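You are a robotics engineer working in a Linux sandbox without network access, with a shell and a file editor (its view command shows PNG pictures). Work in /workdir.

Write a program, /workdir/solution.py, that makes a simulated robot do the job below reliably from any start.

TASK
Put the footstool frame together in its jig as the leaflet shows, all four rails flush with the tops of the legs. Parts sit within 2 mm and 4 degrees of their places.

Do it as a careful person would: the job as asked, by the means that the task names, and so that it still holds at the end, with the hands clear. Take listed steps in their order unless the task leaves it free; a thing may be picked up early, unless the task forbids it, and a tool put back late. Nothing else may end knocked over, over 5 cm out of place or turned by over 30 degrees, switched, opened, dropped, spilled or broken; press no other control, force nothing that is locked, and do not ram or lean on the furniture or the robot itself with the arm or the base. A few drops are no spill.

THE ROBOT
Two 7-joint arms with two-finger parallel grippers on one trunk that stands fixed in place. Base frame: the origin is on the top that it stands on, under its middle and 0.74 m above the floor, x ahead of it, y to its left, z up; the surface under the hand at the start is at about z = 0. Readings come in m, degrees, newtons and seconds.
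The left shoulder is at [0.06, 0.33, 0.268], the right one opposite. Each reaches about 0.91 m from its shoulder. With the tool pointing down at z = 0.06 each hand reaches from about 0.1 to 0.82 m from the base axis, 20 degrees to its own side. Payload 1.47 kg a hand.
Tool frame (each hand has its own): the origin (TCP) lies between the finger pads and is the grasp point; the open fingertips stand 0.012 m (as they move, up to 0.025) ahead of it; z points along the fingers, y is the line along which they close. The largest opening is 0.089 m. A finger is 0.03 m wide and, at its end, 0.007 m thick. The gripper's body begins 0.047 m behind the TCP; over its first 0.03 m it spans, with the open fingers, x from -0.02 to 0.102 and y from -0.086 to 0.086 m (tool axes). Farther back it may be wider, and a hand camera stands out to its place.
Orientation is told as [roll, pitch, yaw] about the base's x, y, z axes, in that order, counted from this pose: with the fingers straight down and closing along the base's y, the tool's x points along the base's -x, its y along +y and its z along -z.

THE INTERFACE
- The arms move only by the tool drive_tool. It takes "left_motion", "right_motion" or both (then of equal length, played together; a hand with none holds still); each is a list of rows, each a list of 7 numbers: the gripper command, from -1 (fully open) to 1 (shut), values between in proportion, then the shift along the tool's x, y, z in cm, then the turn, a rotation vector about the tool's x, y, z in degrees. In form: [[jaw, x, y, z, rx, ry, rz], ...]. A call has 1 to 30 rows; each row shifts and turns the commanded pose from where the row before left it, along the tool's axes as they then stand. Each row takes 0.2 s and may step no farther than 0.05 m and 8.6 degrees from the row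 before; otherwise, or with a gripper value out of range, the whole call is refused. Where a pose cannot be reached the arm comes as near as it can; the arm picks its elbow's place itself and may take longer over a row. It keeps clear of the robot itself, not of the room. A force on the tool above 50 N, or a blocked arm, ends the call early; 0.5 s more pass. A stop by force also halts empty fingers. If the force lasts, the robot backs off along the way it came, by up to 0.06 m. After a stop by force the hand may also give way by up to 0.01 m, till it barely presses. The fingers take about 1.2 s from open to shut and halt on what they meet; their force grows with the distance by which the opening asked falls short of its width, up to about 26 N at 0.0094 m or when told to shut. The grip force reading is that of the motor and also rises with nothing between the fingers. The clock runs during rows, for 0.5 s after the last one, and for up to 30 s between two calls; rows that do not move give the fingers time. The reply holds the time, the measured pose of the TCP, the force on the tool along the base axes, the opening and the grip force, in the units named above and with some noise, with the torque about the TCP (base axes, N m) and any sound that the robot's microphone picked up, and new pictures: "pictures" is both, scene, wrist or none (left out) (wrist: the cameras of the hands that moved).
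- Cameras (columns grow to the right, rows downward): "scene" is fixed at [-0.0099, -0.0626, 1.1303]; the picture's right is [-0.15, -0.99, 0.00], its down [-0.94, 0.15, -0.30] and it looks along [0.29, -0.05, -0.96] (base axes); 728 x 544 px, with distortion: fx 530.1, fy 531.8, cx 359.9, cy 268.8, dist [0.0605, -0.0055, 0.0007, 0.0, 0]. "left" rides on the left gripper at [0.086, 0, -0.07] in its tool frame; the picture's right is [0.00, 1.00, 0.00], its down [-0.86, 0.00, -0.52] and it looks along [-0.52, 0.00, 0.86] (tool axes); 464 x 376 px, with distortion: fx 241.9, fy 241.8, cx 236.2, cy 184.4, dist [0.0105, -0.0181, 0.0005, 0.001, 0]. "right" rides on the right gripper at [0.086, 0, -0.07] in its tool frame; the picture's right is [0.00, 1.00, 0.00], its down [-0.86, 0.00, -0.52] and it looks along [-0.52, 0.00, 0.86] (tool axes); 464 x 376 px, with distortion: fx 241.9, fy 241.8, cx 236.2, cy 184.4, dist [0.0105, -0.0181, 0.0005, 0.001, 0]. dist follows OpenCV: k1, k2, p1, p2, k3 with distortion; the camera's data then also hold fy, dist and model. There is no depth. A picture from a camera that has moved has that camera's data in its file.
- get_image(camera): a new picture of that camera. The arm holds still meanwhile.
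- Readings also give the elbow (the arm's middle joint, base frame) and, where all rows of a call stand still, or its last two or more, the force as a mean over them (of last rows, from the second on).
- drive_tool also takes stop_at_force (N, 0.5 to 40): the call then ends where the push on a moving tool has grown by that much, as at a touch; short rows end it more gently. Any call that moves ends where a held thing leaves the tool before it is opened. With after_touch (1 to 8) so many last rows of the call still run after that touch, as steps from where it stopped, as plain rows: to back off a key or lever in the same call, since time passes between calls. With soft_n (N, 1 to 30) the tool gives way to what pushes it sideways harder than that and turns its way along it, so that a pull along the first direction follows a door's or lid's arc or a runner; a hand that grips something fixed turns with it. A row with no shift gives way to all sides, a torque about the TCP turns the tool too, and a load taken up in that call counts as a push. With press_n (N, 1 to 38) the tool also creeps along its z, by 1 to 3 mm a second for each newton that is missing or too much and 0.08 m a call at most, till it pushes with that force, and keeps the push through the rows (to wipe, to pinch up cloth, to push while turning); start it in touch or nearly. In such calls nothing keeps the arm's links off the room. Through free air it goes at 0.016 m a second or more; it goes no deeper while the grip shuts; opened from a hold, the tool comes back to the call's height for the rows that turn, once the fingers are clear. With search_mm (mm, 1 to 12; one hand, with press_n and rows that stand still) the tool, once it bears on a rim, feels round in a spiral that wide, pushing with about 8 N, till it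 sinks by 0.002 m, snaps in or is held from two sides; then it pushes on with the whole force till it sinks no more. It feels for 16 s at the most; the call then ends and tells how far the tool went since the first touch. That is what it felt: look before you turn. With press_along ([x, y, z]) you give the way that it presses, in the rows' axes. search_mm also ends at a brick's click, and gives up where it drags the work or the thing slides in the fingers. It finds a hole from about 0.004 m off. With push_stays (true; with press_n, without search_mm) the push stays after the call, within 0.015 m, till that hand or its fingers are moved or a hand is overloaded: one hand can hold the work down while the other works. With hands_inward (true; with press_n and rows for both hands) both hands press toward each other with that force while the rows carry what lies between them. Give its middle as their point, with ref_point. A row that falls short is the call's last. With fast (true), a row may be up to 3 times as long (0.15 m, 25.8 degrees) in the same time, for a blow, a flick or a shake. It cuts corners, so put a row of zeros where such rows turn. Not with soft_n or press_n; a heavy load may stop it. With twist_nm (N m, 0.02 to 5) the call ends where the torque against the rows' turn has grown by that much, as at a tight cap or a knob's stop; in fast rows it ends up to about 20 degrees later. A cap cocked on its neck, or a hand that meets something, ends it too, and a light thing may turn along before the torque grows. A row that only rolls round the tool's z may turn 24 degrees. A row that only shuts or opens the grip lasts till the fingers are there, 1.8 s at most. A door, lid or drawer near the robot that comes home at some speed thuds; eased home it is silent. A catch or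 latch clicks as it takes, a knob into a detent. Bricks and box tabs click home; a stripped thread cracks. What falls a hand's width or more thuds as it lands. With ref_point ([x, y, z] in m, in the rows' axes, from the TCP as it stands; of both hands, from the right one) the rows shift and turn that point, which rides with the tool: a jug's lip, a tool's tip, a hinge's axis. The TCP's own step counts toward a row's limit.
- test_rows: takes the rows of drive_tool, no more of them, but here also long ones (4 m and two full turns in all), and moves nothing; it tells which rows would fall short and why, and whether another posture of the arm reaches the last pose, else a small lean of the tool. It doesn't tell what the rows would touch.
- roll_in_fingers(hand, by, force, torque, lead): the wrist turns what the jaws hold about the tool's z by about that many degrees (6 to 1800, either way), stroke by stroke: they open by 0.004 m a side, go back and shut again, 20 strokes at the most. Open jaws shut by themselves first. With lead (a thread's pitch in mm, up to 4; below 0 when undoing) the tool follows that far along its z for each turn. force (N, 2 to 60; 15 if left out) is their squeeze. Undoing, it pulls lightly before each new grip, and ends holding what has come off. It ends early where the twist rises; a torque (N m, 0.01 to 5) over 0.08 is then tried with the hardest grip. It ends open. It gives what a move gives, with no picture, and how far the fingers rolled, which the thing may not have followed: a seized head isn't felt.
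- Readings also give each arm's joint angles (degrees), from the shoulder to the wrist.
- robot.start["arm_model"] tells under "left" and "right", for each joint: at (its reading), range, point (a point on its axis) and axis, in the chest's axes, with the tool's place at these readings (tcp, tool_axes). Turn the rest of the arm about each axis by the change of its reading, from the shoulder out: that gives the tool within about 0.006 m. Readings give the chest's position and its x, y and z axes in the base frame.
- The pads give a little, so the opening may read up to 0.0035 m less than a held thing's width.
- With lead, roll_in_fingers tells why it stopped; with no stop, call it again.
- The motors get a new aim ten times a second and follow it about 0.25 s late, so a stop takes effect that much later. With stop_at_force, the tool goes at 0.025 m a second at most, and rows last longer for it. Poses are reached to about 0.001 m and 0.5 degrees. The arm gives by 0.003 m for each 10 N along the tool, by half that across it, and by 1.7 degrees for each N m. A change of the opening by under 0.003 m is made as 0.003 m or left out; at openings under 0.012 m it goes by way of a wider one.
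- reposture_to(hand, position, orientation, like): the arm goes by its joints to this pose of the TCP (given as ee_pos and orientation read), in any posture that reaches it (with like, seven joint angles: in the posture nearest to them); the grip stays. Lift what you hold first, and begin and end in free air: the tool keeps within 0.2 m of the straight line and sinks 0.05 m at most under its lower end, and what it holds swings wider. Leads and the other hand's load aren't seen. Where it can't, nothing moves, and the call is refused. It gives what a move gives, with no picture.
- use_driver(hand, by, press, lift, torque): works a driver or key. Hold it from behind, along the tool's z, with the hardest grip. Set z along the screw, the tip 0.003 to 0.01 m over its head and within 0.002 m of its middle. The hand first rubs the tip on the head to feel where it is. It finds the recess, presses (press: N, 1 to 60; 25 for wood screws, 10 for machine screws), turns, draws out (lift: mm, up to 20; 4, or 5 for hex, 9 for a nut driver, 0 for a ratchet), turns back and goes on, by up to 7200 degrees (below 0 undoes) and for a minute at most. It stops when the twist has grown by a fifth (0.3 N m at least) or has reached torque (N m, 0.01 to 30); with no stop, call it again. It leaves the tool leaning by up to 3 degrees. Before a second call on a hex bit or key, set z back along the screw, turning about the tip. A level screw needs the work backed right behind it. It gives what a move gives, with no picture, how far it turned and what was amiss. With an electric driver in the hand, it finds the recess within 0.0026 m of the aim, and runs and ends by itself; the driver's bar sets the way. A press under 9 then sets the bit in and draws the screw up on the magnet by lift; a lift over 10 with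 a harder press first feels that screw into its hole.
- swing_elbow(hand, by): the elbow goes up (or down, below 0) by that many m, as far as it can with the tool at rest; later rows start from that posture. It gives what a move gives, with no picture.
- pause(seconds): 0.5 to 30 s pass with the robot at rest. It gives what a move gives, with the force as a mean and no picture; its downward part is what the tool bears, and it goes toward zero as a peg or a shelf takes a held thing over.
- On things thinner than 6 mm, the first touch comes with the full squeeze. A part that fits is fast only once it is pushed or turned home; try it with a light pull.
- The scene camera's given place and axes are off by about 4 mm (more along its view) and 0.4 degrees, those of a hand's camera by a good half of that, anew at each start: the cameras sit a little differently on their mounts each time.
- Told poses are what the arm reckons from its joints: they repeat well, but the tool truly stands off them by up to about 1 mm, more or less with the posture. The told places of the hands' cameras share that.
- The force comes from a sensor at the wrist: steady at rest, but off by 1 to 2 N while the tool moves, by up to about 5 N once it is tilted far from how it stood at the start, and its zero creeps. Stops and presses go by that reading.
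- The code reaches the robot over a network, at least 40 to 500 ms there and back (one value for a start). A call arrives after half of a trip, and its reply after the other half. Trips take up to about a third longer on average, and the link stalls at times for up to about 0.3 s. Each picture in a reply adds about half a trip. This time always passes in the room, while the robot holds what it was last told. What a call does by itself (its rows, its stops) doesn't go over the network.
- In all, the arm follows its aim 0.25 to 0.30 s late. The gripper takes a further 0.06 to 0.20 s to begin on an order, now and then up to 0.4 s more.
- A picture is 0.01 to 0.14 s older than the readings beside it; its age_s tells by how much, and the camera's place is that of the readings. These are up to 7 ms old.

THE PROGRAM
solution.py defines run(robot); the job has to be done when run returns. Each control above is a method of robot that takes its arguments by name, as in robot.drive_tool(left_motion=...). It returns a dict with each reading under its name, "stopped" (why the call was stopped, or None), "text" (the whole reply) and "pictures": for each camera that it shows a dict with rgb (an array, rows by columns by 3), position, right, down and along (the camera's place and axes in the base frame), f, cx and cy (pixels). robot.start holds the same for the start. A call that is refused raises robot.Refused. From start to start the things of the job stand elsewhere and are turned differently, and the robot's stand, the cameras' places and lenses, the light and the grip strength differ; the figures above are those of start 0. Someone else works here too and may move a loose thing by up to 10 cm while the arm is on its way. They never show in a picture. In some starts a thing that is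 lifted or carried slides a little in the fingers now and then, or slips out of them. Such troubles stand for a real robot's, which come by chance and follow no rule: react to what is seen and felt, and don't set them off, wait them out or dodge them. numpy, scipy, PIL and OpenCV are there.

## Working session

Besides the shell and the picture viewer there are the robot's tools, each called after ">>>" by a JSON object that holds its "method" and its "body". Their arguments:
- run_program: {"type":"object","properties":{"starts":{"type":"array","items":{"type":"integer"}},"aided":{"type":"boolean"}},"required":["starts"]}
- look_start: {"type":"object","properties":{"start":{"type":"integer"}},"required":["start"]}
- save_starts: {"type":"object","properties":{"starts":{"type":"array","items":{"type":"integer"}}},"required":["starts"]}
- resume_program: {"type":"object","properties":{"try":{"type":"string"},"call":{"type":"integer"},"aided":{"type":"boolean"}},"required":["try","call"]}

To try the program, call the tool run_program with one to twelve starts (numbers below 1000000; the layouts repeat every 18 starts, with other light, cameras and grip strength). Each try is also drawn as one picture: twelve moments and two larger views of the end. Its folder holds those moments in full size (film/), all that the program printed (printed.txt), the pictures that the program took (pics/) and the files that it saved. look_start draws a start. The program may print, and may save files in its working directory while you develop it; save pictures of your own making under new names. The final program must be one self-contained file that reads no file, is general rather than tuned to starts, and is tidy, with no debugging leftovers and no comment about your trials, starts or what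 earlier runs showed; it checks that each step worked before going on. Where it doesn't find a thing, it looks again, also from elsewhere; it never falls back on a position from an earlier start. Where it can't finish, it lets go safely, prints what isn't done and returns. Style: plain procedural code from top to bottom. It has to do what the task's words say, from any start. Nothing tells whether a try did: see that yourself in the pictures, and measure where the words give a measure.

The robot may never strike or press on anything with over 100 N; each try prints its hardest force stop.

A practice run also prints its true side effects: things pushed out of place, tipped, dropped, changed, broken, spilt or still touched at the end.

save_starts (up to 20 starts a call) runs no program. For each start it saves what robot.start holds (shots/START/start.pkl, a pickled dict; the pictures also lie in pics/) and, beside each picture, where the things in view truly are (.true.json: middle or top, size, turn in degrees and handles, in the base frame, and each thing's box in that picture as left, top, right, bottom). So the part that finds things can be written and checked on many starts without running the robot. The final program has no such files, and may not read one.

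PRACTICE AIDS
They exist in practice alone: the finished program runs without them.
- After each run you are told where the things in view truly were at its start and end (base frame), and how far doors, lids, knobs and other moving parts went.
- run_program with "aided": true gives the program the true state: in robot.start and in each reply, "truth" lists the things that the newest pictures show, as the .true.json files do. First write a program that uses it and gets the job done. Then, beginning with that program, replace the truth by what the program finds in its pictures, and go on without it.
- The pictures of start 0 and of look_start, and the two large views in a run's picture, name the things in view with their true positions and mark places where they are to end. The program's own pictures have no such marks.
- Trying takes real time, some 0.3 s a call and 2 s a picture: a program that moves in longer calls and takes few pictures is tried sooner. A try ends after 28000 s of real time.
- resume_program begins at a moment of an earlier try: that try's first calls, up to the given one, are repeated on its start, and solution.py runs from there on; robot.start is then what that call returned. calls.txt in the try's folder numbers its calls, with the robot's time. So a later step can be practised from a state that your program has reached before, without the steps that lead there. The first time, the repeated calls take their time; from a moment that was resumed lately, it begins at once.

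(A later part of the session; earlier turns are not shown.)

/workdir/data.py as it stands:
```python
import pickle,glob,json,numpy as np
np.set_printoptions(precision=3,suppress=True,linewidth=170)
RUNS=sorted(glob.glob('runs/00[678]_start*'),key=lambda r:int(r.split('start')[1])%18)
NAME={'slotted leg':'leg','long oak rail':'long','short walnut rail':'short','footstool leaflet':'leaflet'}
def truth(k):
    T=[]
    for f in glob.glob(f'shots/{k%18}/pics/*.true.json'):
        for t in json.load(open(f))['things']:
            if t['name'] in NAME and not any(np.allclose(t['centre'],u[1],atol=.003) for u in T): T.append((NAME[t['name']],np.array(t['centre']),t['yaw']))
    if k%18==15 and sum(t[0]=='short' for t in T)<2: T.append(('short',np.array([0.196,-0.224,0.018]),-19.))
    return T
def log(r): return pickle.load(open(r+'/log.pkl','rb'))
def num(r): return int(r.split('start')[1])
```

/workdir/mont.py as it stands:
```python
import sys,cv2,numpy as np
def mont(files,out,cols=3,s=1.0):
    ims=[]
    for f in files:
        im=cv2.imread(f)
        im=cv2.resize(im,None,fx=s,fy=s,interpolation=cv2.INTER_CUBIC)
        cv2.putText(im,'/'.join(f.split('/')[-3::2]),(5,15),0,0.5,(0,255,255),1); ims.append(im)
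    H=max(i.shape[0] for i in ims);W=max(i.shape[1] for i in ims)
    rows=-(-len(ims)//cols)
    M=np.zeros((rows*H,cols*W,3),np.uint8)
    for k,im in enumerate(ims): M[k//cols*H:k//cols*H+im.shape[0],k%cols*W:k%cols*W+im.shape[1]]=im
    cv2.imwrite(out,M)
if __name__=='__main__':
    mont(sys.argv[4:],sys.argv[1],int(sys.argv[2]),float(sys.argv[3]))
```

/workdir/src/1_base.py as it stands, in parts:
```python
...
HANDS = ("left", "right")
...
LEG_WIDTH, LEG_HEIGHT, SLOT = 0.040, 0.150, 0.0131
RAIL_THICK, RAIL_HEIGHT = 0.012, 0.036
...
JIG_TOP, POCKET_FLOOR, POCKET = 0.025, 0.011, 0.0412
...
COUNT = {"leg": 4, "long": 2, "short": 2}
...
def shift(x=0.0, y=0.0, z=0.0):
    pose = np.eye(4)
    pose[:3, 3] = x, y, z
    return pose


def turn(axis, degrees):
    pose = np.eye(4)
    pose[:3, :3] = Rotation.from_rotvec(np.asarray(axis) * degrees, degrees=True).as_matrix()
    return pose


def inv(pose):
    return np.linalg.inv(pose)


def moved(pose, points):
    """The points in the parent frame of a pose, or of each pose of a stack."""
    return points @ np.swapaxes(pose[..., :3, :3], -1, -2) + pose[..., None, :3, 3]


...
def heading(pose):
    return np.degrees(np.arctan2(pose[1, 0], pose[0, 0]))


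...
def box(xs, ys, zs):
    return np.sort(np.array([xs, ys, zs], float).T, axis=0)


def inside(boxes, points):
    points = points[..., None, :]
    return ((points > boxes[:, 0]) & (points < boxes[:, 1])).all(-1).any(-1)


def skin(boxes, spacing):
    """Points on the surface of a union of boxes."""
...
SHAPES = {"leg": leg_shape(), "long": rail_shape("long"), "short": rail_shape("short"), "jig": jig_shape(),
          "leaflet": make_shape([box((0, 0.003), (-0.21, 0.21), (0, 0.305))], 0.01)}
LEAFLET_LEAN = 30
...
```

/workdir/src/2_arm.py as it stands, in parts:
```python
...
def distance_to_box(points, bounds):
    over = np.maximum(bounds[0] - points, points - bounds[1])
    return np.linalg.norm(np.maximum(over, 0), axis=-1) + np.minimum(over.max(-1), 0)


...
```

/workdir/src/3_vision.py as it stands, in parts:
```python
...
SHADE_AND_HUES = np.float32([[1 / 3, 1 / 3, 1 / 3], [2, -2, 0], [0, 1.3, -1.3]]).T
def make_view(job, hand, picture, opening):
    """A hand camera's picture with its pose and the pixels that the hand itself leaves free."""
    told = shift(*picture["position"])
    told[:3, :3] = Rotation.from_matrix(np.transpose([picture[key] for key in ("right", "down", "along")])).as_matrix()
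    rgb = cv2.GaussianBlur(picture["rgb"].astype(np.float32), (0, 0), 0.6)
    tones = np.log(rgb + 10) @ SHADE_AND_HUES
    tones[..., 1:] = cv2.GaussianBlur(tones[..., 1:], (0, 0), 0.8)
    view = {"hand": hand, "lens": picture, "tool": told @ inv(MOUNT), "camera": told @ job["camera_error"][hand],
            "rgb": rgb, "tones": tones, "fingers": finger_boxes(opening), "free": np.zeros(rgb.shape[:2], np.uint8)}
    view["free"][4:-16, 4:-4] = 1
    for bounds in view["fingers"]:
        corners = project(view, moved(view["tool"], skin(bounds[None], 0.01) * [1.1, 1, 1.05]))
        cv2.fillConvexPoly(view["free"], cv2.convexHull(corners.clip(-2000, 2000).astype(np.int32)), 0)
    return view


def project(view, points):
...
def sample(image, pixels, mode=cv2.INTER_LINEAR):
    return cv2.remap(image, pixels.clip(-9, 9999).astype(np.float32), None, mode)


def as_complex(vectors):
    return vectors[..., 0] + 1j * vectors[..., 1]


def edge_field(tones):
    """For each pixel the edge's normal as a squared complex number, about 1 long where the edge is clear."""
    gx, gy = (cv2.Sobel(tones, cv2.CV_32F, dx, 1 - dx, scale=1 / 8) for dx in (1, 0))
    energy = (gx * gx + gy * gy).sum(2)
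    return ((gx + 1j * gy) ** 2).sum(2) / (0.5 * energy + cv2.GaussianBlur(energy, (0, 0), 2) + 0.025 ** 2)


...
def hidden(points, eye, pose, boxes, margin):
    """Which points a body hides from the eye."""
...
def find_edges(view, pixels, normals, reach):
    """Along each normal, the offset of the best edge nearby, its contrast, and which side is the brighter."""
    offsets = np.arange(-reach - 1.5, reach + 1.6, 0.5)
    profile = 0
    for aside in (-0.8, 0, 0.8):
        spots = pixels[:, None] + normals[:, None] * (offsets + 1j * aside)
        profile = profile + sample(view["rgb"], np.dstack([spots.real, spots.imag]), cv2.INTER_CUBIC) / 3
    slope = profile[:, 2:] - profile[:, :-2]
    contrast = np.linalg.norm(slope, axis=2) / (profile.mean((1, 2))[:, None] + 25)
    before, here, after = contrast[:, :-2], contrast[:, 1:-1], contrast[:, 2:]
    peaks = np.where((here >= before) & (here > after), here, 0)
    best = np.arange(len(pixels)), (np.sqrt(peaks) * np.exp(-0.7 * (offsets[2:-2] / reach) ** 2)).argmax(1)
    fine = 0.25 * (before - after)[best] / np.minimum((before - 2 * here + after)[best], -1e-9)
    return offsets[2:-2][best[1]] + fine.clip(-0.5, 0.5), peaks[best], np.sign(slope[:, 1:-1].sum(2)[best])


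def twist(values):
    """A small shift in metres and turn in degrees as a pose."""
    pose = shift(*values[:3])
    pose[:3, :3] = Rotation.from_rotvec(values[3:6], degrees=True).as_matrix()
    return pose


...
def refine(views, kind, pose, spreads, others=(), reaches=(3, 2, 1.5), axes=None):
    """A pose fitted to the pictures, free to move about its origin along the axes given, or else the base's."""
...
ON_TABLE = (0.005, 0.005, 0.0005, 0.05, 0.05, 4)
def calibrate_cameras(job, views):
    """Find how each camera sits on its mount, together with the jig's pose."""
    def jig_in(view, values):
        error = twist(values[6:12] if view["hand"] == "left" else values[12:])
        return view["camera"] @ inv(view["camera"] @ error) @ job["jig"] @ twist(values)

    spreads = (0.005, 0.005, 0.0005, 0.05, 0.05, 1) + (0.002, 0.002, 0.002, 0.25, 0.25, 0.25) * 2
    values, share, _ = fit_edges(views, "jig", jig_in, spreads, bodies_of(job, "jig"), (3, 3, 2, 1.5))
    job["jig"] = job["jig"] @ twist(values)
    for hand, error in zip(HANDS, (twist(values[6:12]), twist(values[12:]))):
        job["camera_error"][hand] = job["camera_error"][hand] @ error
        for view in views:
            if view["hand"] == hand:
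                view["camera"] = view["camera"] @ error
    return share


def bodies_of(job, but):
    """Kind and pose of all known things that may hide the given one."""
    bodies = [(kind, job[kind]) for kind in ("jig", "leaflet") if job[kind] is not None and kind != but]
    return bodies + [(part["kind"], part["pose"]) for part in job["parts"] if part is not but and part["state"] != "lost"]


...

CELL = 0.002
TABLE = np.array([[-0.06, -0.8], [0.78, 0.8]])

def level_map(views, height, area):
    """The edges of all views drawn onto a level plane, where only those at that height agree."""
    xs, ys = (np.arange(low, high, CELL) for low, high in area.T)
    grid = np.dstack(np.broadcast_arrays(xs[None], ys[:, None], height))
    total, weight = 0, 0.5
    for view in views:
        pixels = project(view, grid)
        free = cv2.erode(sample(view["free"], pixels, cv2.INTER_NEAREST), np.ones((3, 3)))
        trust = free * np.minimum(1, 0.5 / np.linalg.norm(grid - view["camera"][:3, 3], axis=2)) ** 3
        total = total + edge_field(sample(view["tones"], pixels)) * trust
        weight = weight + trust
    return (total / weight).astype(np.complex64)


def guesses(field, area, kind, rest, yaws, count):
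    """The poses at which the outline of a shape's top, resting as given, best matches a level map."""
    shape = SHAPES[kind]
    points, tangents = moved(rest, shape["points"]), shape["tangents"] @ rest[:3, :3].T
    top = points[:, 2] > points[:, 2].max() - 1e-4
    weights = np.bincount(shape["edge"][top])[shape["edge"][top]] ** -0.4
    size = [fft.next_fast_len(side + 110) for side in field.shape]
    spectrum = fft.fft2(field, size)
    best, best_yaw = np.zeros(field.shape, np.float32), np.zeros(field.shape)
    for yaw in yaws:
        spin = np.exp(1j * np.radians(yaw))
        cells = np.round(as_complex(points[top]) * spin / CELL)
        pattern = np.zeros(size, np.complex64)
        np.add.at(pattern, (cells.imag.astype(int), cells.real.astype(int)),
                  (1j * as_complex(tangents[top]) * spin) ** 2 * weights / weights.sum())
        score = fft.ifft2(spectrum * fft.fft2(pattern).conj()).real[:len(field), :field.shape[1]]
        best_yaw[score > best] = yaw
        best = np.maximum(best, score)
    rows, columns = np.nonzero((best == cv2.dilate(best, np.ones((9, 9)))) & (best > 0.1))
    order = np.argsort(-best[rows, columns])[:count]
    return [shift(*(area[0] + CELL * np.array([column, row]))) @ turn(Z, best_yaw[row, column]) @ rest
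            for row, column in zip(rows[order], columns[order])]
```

```bash
cd /workdir && python - <<'E'
s=open('src/3_vision.py').read()
s=s.replace('CELL = 0.002','CELL = 0.003').replace("side + 110","side + 75").replace("np.ones((9, 9))","np.ones((7, 7))")
s=s.replace("(0.002, 0.002, 0.002, 0.25, 0.25, 0.25) * 2","(0.002, 0.002, 0.003, 0.2, 0.2, 0.25) * 2")
s=s.replace('''def level_map(views, height, area):''','''def level_map(views, height, area, channels=slice(3)):''').replace('''edge_field(sample(view["tones"], pixels))''','''edge_field(sample(view["tones"], pixels)[..., channels])''')
s=s.replace('''def guesses(field, area, kind, rest, yaws, count):
    """The poses at which the outline of a shape's top, resting as given, best matches a level map."""''','''def guesses(field, area, kind, rest, yaws, count, side=1):
    """The poses at which the outline of a shape's top (side 1) or bottom (side -1) best matches a level map."""''')
s=s.replace("top = points[:, 2] > points[:, 2].max() - 1e-4","top = side * points[:, 2] > (side * points[:, 2]).max() - 1e-4").replace("[fft.next_fast_len(side + 75) for side in field.shape]","[fft.next_fast_len(length + 75) for length in field.shape]")
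s=s.replace('''def twist(values):''','''def best_match(views, kind, poses):
    """Of a stack of similar poses, the one whose edges run best along the edges in the pictures."""
    shape, score = SHAPES[kind], np.zeros(len(poses))
    for view in views:
        shown = ~hidden(moved(poses[0], shape["points"]), view["camera"][:3, 3], poses[0], shape["boxes"], -5e-5)
        points, tangents, edges = (shape[key][shown][::2] for key in ("points", "tangents", "edge"))
        weights = np.bincount(edges)[edges] ** -0.4
        field = edge_field(view["tones"]) * view["free"]
        field = cv2.GaussianBlur(np.float32(np.dstack([field.real, field.imag])), (0, 0), 1.2)
        steps = as_complex(project(view, moved(poses[0], points + 0.002 * tangents)) - project(view, moved(poses[0], points)))
        seen = as_complex(sample(field, project(view, moved(poses, points))))
        score += (seen / np.exp(2j * np.angle(1j * steps))).real @ weights
    return poses[score.argmax()]


def twist(values):''')
s+='''

def find_jig(job, views):
    field = level_map(views, JIG_TOP, TABLE)
    for guess in guesses(field, TABLE, "jig", np.eye(4), np.arange(-90, 90, 2.5), 3):
        pose, share, count = refine(views, "jig", guess, ON_TABLE, reaches=(4, 3))
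        if share > 0.45 and count > 400:
            return pose
    return None


def find_leaflet(job, views):
    """The leaflet's board, from its lower edge on the table and then its two sloping sides."""
    field, lean = level_map(views, 0.0, TABLE, slice(1, 3)), turn(Y, LEAFLET_LEAN)
    slides = np.array([shift(x, y) @ turn(Z, yaw) @ lean for y in sorted(np.arange(-0.09, 0.09, 0.004), key=abs)
                       for x in (0, -0.003, 0.003) for yaw in (0, -0.7, 0.7)])
    best, best_share = None, 0.45
    for guess in guesses(field, TABLE, "leaflet", np.eye(4), np.arange(-40, 41, 1.5), 6, side=-1):
        pose, share, count = refine(views, "leaflet", best_match(views, "leaflet", guess @ slides), ON_TABLE)
        if share > best_share and count > 100:
            best, best_share = pose, share
    return best


RESTS = {"leg": [(shift(z=LEG_HEIGHT / 2), 90, 7.5), (shift(z=LEG_WIDTH / 2) @ turn(Y, 90), 180, 4)],
         "long": [(shift(z=RAIL_HEIGHT / 2), 180, 2), (shift(z=RAIL_THICK / 2) @ turn(X, 90), 180, 2)],
         "short": [(shift(z=RAIL_HEIGHT / 2), 180, 2.5), (shift(z=RAIL_THICK / 2) @ turn(X, 90), 180, 2.5)]}


def colour_of(views, kind, pose, others):
    """Shade and hues of a part's top less those of the table round it."""
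    shape, found = SHAPES[kind], []
    points = moved(pose, shape["points"] - 0.003 * shape["outwards"])
    points = points[points[:, 2] > points[:, 2].max() - 0.002] + 0.0035 * Z
    ring = np.exp(1j * np.linspace(0, 2 * np.pi, 60)) * np.array([[0.05], [0.08], [0.11]])
    ring = np.column_stack([ring.real.ravel(), ring.imag.ravel(), 0 * ring.real.ravel()]) + pose[:3, 3] * [1, 1, 0]
    for view in views:
        tones = []
        for spots in (points, ring):
            for other, at in others:
                spots = spots[~hidden(spots, view["camera"][:3, 3], at, SHAPES[other]["boxes"], 0.002)]
            pixels = project(view, np.vstack([spots, view["camera"][:3, 3]]))[None]
            tones.append(sample(view["tones"], pixels)[sample(view["free"], pixels, cv2.INTER_NEAREST) > 0])
        if min(map(len, tones)) > 20:
            found.append(np.median(tones[0], axis=0) - np.median(tones[1], axis=0))
    return np.median(found, axis=0) if found else None


def candidates(views, kind, area, others, count):
    """Fitted poses of a kind of part, standing or lying, each with its share of matched edges."""
    found, ground = [], level_map(views, 0.0, area)
    for rest, period, step in RESTS[kind]:
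        height = 2 * rest[2, 3]
        field = level_map(views, height, area) + (0.6 * ground if height < 0.1 else 0)
        for guess in guesses(field, area, kind, rest, np.arange(0, period, step), count):
            for pose in [guess] + ([guess @ turn(X, 180)] if height < 0.1 else []):
                pose, share, points = refine(views, kind, pose, ON_TABLE, others)
                found.append((share * points / (points + 30), kind, pose))
    return found
'''
open('src/3_vision.py','w').write(s)
E
cat > v3.py <<'E'
for f in ('1_base','2_arm','3_vision'): exec(open(f'src/{f}.py').read())
from data import *
import sys,time
for r in [RUNS[int(a)] for a in sys.argv[1:]]:
    job={'camera_error':{h:np.eye(4) for h in HANDS},'jig':None,'leaflet':None,'parts':[]}
    L=log(r);allv=[make_view(job,h,p,op) for i,(h,p,t,op) in enumerate(L)];views=[v for i,v in enumerate(allv) if i%7<4]
    T=truth(num(r));t0=time.time()
    job['jig']=find_jig(job,views);sh=calibrate_cameras(job,allv);t1=time.time()
    job['leaflet']=lf=find_leaflet(job,views);t2=time.time()
    tl=[t for t in T if t[0]=='leaflet'][0]
    print(r,'jig %.2f'%sh,'leaflet',None if lf is None else (((lf@turn(Y,-30)@shift(0.093))[:2,3]-tl[1][:2])*1000,round(heading(lf)-90-tl[2],1),round(refine(views,'leaflet',lf,ON_TABLE)[1],2)),'%.1f %.1f'%(t1-t0,t2-t1))
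    oth=bodies_of(job,None)
    for kind in COUNT:
        t0=time.time();C=sorted(candidates(views,kind,TABLE,oth,10),key=lambda c:-c[0]);s='';seen=[]
        for sc,_,p in C:
            d=min((np.linalg.norm(c-p[:3,3]),k,i) for i,(k,c,y) in enumerate(T))
            good=d[0]<0.004 and d[1]==kind and (p[2,2]>0.9 or p[2,3]<0.01)
            key=(d[2],good)
            if key in seen or len(seen)>=6: continue
            seen.append(key);col=colour_of(views,kind,p,oth)
            s+=f' | {sc:.2f}'+('*' if good else f'[{d[1]}{d[0]*1000:.0f} z{p[2,3]*1000:.0f} {p[2,2]:.0f}]')+('' if col is None else ' '+','.join('%.0f'%(100*x) for x in col))
        print('  ',kind,s,'%.1f'%(time.time()-t0))
E
export OMP_NUM_THREADS=1 OPENBLAS_NUM_THREADS=1; python v3.py 0 2 8 9 > tmp/a.txt & python v3.py 11 14 16 17 > tmp/b.txt; wait; cat tmp/a.txt tmp/b.txt
```

```text
runs/007_start108 jig 0.99 leaflet (array([-2.81,  1.07]), np.float64(0.3), np.float64(0.62)) 1.5 2.1
   leg  | 0.74* 54,-19,-13 | 0.74* 49,-18,-14 | 0.70* 52,-18,-13 | 0.69* 56,-21,-15 | 0.37[long39 z19 -0] 3,1,4 | 0.35[short36 z20 -0] -1,4,-1 3.0
   long  | 0.89* 41,-1,8 | 0.87* 26,3,7 | 0.78[long1 z18 -1] 41,-1,8 | 0.76[long1 z18 -1] 26,3,7 | 0.57[leaflet157 z6 0] 26,-21,-15 | 0.39[leg131 z6 0] -13,2,1 3.8
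   short  | 0.81* 2,10,-7 | 0.80* 2,11,-8 | 0.71[long30 z18 -1] 47,-1,8 | 0.68[long30 z18 -1] 25,3,7 | 0.64[short1 z18 -1] 3,11,-8 | 0.63[short1 z18 -1] 1,10,-7 2.9
runs/007_start110 jig 0.97 leaflet (array([-3.463, -1.732]), np.float64(-0.2), np.float64(0.61)) 1.0 1.5
   leg  | 0.73* 62,-17,-11 | 0.72* 54,-16,-12 | 0.63* 52,-17,-13 | 0.61* 61,-16,-12 | 0.49[long29 z20 0] -6,1,2 | 0.36[short49 z20 0] -9,2,-1 2.3
   long  | 0.87* 57,0,6 | 0.84* 51,1,7 | 0.76[long2 z20 -1] 56,0,6 | 0.71[long2 z20 -1] 50,2,7 | 0.57[leaflet168 z6 0] 37,-25,-17 | 0.33[leg134 z6 -0] -20,0,1 2.5
   short  | 0.78* 4,12,-7 | 0.70[long31 z20 -1] 56,0,6 | 0.70[long31 z20 -1] 51,1,7 | 0.56[short2 z19 -1] 3,13,-7 | 0.42[short11 z18 1] -44,20,-4 | 0.38[leaflet247 z6 -0] 3.0
runs/007_start116 jig 0.98 leaflet (array([-1.813,  2.836]), np.float64(0.3), np.float64(0.69)) 1.0 1.2
   leg  | 0.83* 58,-18,-13 | 0.82* 54,-17,-13 | 0.82* 56,-16,-12 | 0.81* 68,-17,-13 | 0.41[leg25 z75 1] 28,-3,-2 | 0.40[leg27 z75 1] 34,-9,-7 2.0
   long  | 0.87* 42,1,8 | 0.84* 49,1,8 | 0.76[long2 z18 -1] 41,2,8 | 0.71[long2 z18 -1] 49,1,8 | 0.58[leaflet168 z6 0] 44,-21,-15 | 0.48[short9 z18 -1] 10,11,-5 2.6
   short  | 0.74* 10,12,-5 | 0.67[long29 z18 -1] 43,1,8 | 0.63[long31 z18 -1] 46,1,8 | 0.57[short3 z18 -1] 10,12,-5 | 0.39[leaflet180 z6 0] -2,-1,-0 3.1
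runs/007_start117 jig 0.96 leaflet (array([-1.782,  1.517]), np.float64(0.4), np.float64(0.72)) 1.2 1.4
   leg  | 0.75* 47,-24,-16 | 0.72* 68,-20,-13 | 0.67[leg133 z74 1] 70,-20,-14 | 0.63* 70,-34,-18 | 0.36[short31 z20 0] -1,3,-2 | 0.32[long34 z20 -0] 3,2,6 2.0
   long  | 0.80* 53,0,6 | 0.75* 62,-1,1 | 0.69[long3 z16 -1] 52,0,6 | 0.67[long3 z16 -1] 60,-1,1 | 0.56[leaflet164 z6 -0] 43,-13,-8 | 0.39[leg110 z6 0] -3,-6,-3 2.8
   short  | 0.62[long31 z16 -1] 45,1,8 | 0.57[long31 z16 -1] 62,-1,1 | 0.49[leaflet196 z6 -0] | 0.47* 8,9,-8 | 0.38* 2,9,-6 | 0.36[short2 z17 -1] 8,9,-8 2.3
runs/008_start119 jig 0.98 leaflet (array([-3.456, -1.484]), np.float64(0.3), np.float64(0.75)) 1.0 2.0
   leg  | 0.83* 63,-20,-12 | 0.81* 51,-16,-12 | 0.81* 52,-16,-12 | 0.80* 58,-16,-12 | 0.44[short21 z20 0] 15,5,-1 | 0.41[leg26 z75 1] 21,-11,-9 2.9
   long  | 0.84* 53,-0,7 | 0.81* 48,1,6 | 0.74[long1 z17 -1] 52,0,7 | 0.70[long2 z17 -1] 47,1,6 | 0.59[leaflet169 z6 0] 30,-16,-11 | 0.54[short31 z17 -1] 48,0,6 3.8
   short  | 0.80* 7,10,-9 | 0.72[long29 z17 -1] 49,1,7 | 0.69[long29 z17 -1] 54,-0,7 | 0.60[short1 z17 -1] 7,10,-9 | 0.28[leaflet220 z6 0] | 0.25[leg81 z6 -0] -1,-1,-1 2.8
runs/008_start122 jig 0.98 leaflet (array([-2.894, -0.886]), np.float64(-0.0), np.float64(0.62)) 1.0 1.7
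   leg  | 0.78* 54,-18,-13 | 0.77* 56,-16,-13 | 0.76* 57,-16,-11 | 0.74* 66,-15,-11 | 0.43[short49 z20 -0] -3,2,4 | 0.40[long63 z20 0] 18,0,5 2.8
   long  | 0.89* 35,2,9 | 0.89* 38,2,8 | 0.80[long1 z19 -1] 35,3,9 | 0.76[long1 z19 -1] 35,2,8 | 0.61[leg150 z6 0] 43,-21,-14 | 0.56[leaflet168 z6 0] 45,-22,-16 3.0
   short  | 0.79* 5,12,-7 | 0.72* -3,11,-7 | 0.72[long30 z19 -1] 41,1,8 | 0.71[long30 z19 -1] 42,1,8 | 0.60[short1 z19 -1] 5,12,-7 | 0.58[short1 z18 -1] -3,11,-7 2.4
runs/008_start124 jig 0.99 leaflet (array([-0.531, -1.758]), np.float64(-1.1), np.float64(0.62)) 1.2 1.7
   leg  | 0.87* 68,-31,-16 | 0.86* 66,-27,-12 | 0.83* 50,-25,-14 | 0.82* 72,-28,-14 | 0.46[leg26 z75 1] 49,-19,-11 | 0.45[long61 z19 0] 0,-0,1 2.6
   long  | 0.88* 66,-0,7 | 0.83* 63,1,10 | 0.77[long1 z18 -1] 62,1,10 | 0.76[long1 z19 -1] 64,0,7 | 0.65[leg136 z6 0] 36,-21,-14 | 0.53[short31 z18 -1] 12,11,-8 3.5
   short  | 0.75* 14,12,-9 | 0.70[long30 z19 -1] 64,1,7 | 0.69[long30 z18 1] 59,2,10 | 0.69* 2,12,-7 | 0.61[short1 z18 -1] 13,12,-8 | 0.52[short1 z18 -1] 1,12,-7 2.8
runs/008_start125 jig 0.99 leaflet (array([-1.44 ,  0.282]), np.float64(0.4), np.float64(0.7)) 1.4 1.6
   leg  | 0.85* 56,-17,-13 | 0.83* 53,-19,-14 | 0.82* 53,-18,-14 | 0.80* 64,-19,-13 | 0.37[leg27 z75 1] 49,-16,-11 | 0.35[leg26 z75 1] 4,-3,-3 1.9
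   long  | 0.85* 35,0,8 | 0.83* 28,2,8 | 0.73[long1 z18 -1] 28,2,8 | 0.72[long1 z17 -1] 35,1,8 | 0.60[leaflet154 z6 0] 37,-23,-16 | 0.53[short4 z18 -1] -0,10,-6 3.3
   short  | 0.75* 0,11,-7 | 0.72[long30 z17 -1] 35,1,8 | 0.69* -6,14,-6 | 0.66[long29 z18 -1] 29,2,7 | 0.50[short1 z18 -1] 0,11,-7 | 0.49[short39 z6 -0] -5,13,-5 3.1
```

```bash
cd /workdir && python - <<'E'
s=open('src/3_vision.py').read()
i=s.index('def colour_of(');s=s[:i]
s+='''WOOD_TONES = {"leg": (0.55, -0.20, -0.13), "long": (0.45, 0.01, 0.07), "short": (0.03, 0.11, -0.07), None: (0, 0, 0)}


def wood_of(views, kind, pose, others):
    """The kind of part whose wood the top of this pose shows, judged against the table round it."""
    shape, found = SHAPES[kind], []
    points = moved(pose, shape["points"] - 0.003 * shape["outwards"])
    points = points[points[:, 2] > points[:, 2].max() - 0.002] + 0.0035 * Z
    ring = (np.exp(1j * np.linspace(0, 2 * np.pi, 60)) * np.array([[0.05], [0.08], [0.11]])).ravel()
    ring = np.column_stack([ring.real, ring.imag, 0 * ring.real]) + pose[:3, 3] * [1, 1, 0]
    for view in views:
        tones = []
        for spots in (points, ring):
            pixels = project(view, spots)[None]
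            shown = sample(view["free"], pixels, cv2.INTER_NEAREST)[0] > 0
            for other, at in others:
                shown[shown] = ~hidden(spots[shown], view["camera"][:3, 3], at, SHAPES[other]["bounds"][None], 0.002)
            tones.append(sample(view["tones"], pixels)[0, shown])
        if min(map(len, tones)) > 20:
            found.append(np.median(tones[0], axis=0) - np.median(tones[1], axis=0))
    tone = np.median(found, axis=0) if found else np.zeros(3)
    return min(WOOD_TONES, key=lambda wood: np.linalg.norm((tone - WOOD_TONES[wood]) * [0.3, 1, 1]))


def overlaps(kind, pose, others):
    points = moved(pose, skin(SHAPES[kind]["bounds"][None], 0.01))
    return any(distance_to_box(moved(inv(at), points), SHAPES[other]["bounds"]).min() < -0.002 or
               other == "leaflet" and inside(BEHIND_LEAFLET, moved(inv(at), points)).any() for other, at in others)


BEHIND_LEAFLET = box((0, 0.2), (-0.2, 0.2), (-0.1, 0.3))[None]


def find_parts(views, kind, area, others, count):
    """Poses of up to so many parts of a kind that stand or lie on the table beside the known things."""
    ground, fits = level_map(views, 0.0, area), []
    for rest, period, step in RESTS[kind]:
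        height = 2 * rest[2, 3]
        upright_leg = height > 0.1
        field = level_map(views, height, area) + (0 if upright_leg else 0.6 * ground)
        slides = [0] if upright_leg else sorted(np.arange(-0.021, 0.022, 0.0015), key=abs)
        fitted = 0
        for guess in guesses(field, area, kind, rest, np.arange(0, period, step), 80):
            if fitted > 3 * count or overlaps(kind, guess, others) or wood_of(views, kind, guess, others) != kind:
                continue
            fitted += 1
            for pose in [guess] if upright_leg else [guess, guess @ turn(X, 180)]:
                along = pose[:3, 2 if kind == "leg" else 0]
                pose = best_match(views, kind, np.array([shift(*(slide * along)) @ pose for slide in slides]))
                pose, share, points = refine(views, kind, pose, ON_TABLE, others)
                fits.append((share * points / (points + 30), pose))
    found = []
    for share, pose in sorted(fits, key=lambda fit: -fit[0]):
        if share > 0.4 and len(found) < count and not overlaps(kind, pose, [(kind, at) for at in found]):
            found.append(pose)
            DEBUG.append(share)
    return found
DEBUG=[]
'''
s=s.replace('''        field = edge_field(view["tones"]) * view["free"]
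        field = cv2.GaussianBlur(np.float32(np.dstack([field.real, field.imag])), (0, 0), 1.2)
''','').replace('sample(field, project(view, moved(poses, points)))','sample(view["edges"], project(view, moved(poses, points)))')
s=s.replace('''.astype(np.int32)), 0)
    return view''','''.astype(np.int32)), 0)
    field = edge_field(tones) * view["free"]
    view["edges"] = cv2.GaussianBlur(np.float32(np.dstack([field.real, field.imag])), (0, 0), 1.0)
    return view''')
s=s.replace('''    contrast = np.linalg.norm(slope, axis=2) / (profile.mean((1, 2))[:, None] + 25)''','''    contrast = np.linalg.norm(slope @ (SHADE_AND_HUES * [1.7, 1.3, 1.3]), axis=2) / (profile.mean((1, 2))[:, None] + 25)''')
open('src/3_vision.py','w').write(s)
E
cat > v4.py <<'E'
for f in ('1_base','2_arm','3_vision'): exec(open(f'src/{f}.py').read())
from data import *
import sys,time
for r in [RUNS[int(a)] for a in sys.argv[1:]]:
    job={'camera_error':{h:np.eye(4) for h in HANDS},'jig':None,'leaflet':None,'parts':[]}
    L=log(r);allv=[make_view(job,h,p,op) for i,(h,p,t,op) in enumerate(L)];views=[v for i,v in enumerate(allv) if i%7<4]
    T=truth(num(r));t0=time.time()
    job['jig']=find_jig(job,views);sh=calibrate_cameras(job,allv);t1=time.time()
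    job['leaflet']=lf=find_leaflet(job,views);t2=time.time()
    tl=[t for t in T if t[0]=='leaflet'][0]
    s=f'{r[-8:]} lf '+('None' if lf is None else '%.0f'%np.linalg.norm(((lf@turn(Y,-30)@shift(0.093))[:2,3]-tl[1][:2])*1000))
    for kind in COUNT:
        DEBUG.clear();s+=' |'+kind
        for i,p in enumerate(find_parts(views,kind,TABLE,bodies_of(job,None),COUNT[kind]+2)):
            d=min((np.linalg.norm(c-p[:3,3]),k,i) for i,(k,c,y) in enumerate(T))
            good=d[0]<0.004 and d[1]==kind and (p[2,2]>0.9 or p[2,3]<0.01)
            s+=f' {DEBUG[i]:.2f}'+('' if good else f'[{d[1]}{d[0]*1000:.0f} z{p[2,3]*1000:.0f} {p[2,2]:.0f}]')
            if i<COUNT[kind]: job['parts'].append({'kind':kind,'pose':p,'state':'loose'})
    print(s,'%.0fs'%(time.time()-t0),flush=True)
    pickle.dump(job,open(f'tmp/job{num(r)%18}.pkl','wb'))
E
export OMP_NUM_THREADS=1 OPENBLAS_NUM_THREADS=1; python v4.py 0 1 2 3 4 5 6 7 8 > tmp/a.txt & python v4.py 9 10 11 12 13 14 15 16 17 > tmp/b.txt; wait; cat tmp/a.txt tmp/b.txt
```

```text
start108 lf 3 |leg 0.76 0.74 0.71 0.71 |long 0.90 0.89 0.89 0.82[long1 z18 -1] |short 0.87 0.86 0.86 0.71[short1 z18 -1] 10s
6_start1 lf 3 |leg 0.80 0.80 0.76 0.75 |long 0.89 0.86 0.86 0.80[long0 z18 -1] |short 0.84 0.77 0.68[short1 z18 -1] 0.62[short1 z18 -1] 10s
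start110 lf 4 |leg 0.74 0.72 0.65 0.61 |long 0.89 0.88 0.85 0.79[long3 z20 -1] |short 0.82 0.59[short2 z19 -1] 0.44[short18 z6 -0] 0.41[short10 z18 1] 10s
start111 lf 2 |leg 0.85 0.84 0.83 0.82[leg175 z75 1] |long 0.83 0.77 0.77 0.74[long2 z17 -1] |short 0.78 0.74 0.59[short1 z17 -1] 0.56[short2 z17 -1] 8s
start112 lf 3 |leg 0.88 0.87 0.87 0.85 |long 0.86 0.86 0.80 0.80 |short 0.90 0.90 0.87 0.87 11s
start113 lf 2 |leg 0.86 0.84 0.81 0.80 |long 0.87 0.77[long2 z18 -1] 0.76 0.75[long2 z16 -1] |short 0.80 0.78 0.78 0.78 12s
start114 lf 3 |leg 0.85 0.84 0.82 0.82 |long 0.82 0.82 0.80 0.79 |short 0.87 0.85 0.69[short2 z19 -1] 0.64[short1 z18 -1] 11s
start115 lf 2 |leg 0.85 0.84 0.84 0.80 |long 0.86 0.85 0.78[long1 z17 -1] 0.76[long1 z17 -1] |short 0.82 0.82 0.62[short1 z17 -1] 0.60[short1 z17 -1] 9s
start116 lf 3 |leg 0.84 0.84 0.83 0.82 |long 0.88 0.86 0.86 0.86 |short 0.84 0.79 0.79 0.61[short3 z18 -1] 10s
start117 lf 2 |leg 0.77 0.74 0.69[leg133 z74 1] 0.66 |long 0.79 0.79 0.76 0.76 |short 0.53 0.53 0.51 0.41[short2 z17 -1] 10s
start118 lf 2 |leg 0.86 0.82 0.81 0.77 |long 0.89 0.89 0.87 0.80[long3 z15 -1] |short 0.82 0.82 0.62[short2 z17 -1] 0.60[short3 z17 -1] 10s
start119 lf 4 |leg 0.84 0.84 0.82 0.82 |long 0.86 0.86 0.84 0.76[long1 z17 -1] |short 0.85 0.82 0.62[short1 z18 -1] 0.61[short1 z17 -1] 9s
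start120 lf 3 |leg 0.85 0.84 0.80 0.74 |long 0.94 0.93 0.91 0.91 |short 0.86 0.85 0.85 0.65[short2 z17 -1] 10s
start121 lf 2 |leg 0.86 0.84 0.84 0.78 |long 0.91 0.90 0.89 0.79[long1 z18 -1] |short 0.87 0.86 0.85 0.68[short0 z18 -1] 11s
start122 lf 3 |leg 0.80 0.79 0.77 0.76 |long 0.91 0.91 0.89 0.89 |short 0.86 0.85 0.78 0.67[short1 z19 -1] 13s
start123 lf 3 |leg 0.83 0.83 0.79 0.75 |long 0.89 0.88 0.84[long2 z16 -1] 0.80[long2 z16 -1] |short 0.86 0.80 0.65[short2 z17 -1] 0.59[short2 z17 -1] 11s
start124 lf 3 |leg 0.87 0.87 0.84 0.83 |long 0.89 0.89 0.83 0.78[long1 z19 -1] |short 0.81 0.80 0.67[short1 z18 -1] 0.61[short1 z18 -1] 9s
start125 lf 1 |leg 0.86 0.83 0.83 0.83 |long 0.88 0.88 0.88 0.86 |short 0.81 0.79 0.79 0.78 11s
```

```bash
cd /workdir && python - <<'E'
s=open('src/3_vision.py').read()
s=s.replace('''skin(SHAPES[kind]["bounds"][None], 0.01))
    return any(distance_to_box(moved(inv(at), points), SHAPES[other]["bounds"]).min() < -0.002 or''','''skin(SHAPES[kind]["bounds"][None] + [[0.004], [-0.004]], 0.01))
    return any(distance_to_box(moved(inv(at), points), SHAPES[other]["bounds"]).min() < 0.001 or''')
open('src/3_vision.py','w').write(s)
E
sed -i 's/find_parts(views,kind/find_parts(allv,kind/' v4.py
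export OMP_NUM_THREADS=1 OPENBLAS_NUM_THREADS=1; python v4.py 0 1 2 3 4 5 6 7 8 > tmp/a.txt & python v4.py 9 10 11 12 13 14 15 16 17 > tmp/b.txt; wait; cat tmp/a.txt tmp/b.txt; python mont.py tmp/m.png 4 1.0 $(ls runs/007_start110/pics/*_right.png | tail -7) $(ls runs/007_start117/pics/*_right.png | tail -7 | head -5)
```

```text
start108 lf 3 |leg 0.77 0.75 0.73 0.73 |long 0.89 0.89 |short 0.89 0.86 0.43[short13 z17 1] 24s
6_start1 lf 3 |leg 0.80 0.79 0.77 0.76 |long 0.90 0.87 |short 0.87 0.79 16s
start110 lf 4 |leg 0.70 0.69 0.67 0.62 |long 0.86 0.85 |short 0.86 0.47[short18 z6 -0] 0.43[short11 z18 1] 16s
start111 lf 2 |leg 0.86 0.82[leg175 z75 1] 0.82 0.81 |long 0.80 0.79 |short 0.80 0.78 18s
start112 lf 3 |leg 0.90 0.87 0.85 0.83 |long 0.88 0.84 |short 0.90 0.90 15s
start113 lf 2 |leg 0.86 0.84 0.84 0.84 |long 0.84 0.82 |short 0.84 0.83 0.49[short14 z18 1] 18s
start114 lf 3 |leg 0.86 0.84 0.84 0.83 |long 0.83 0.81 |short 0.87 0.85 18s
start115 lf 2 |leg 0.87 0.86 0.84 0.81 |long 0.85 0.82 |short 0.82 0.82 15s
start116 lf 3 |leg 0.83 0.81 0.81 0.80 |long 0.88 0.87 |short 0.88 0.79 17s
start117 lf 2 |leg 0.75 0.73 0.69[leg133 z74 1] 0.66 |long 0.80[long4 z15 1] 0.78 |short 0.71 0.52 22s
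start118 lf 2 |leg 0.90 0.87 0.84 0.84 |long 0.88 0.84 |short 0.81 0.79 16s
start119 lf 4 |leg 0.82 0.80 0.79 0.79 |long 0.88 0.87 |short 0.88 0.86 0.50[long14 z18 1] 18s
start120 lf 3 |leg 0.87 0.84 0.83 0.76 |long 0.92 0.90 |short 0.85 0.84 20s
start121 lf 2 |leg 0.87 0.86 0.86 0.79 |long 0.91 0.90 |short 0.87 0.87 0.42[long27 z18 1] 12s
start122 lf 3 |leg 0.82 0.80 0.80 0.77 |long 0.92 0.90 |short 0.88 0.81 18s
start123 lf 3 |leg 0.86 0.83 0.82 0.80 |long 0.91 0.90 |short 0.87 0.81 19s
start124 lf 3 |leg 0.90 0.87 0.86 0.85 |long 0.86 0.81 |short 0.79 0.77 20s
start125 lf 1 |leg 0.87 0.86 0.85 0.84 |long 0.87 0.87 |short 0.85 0.81 17s
```

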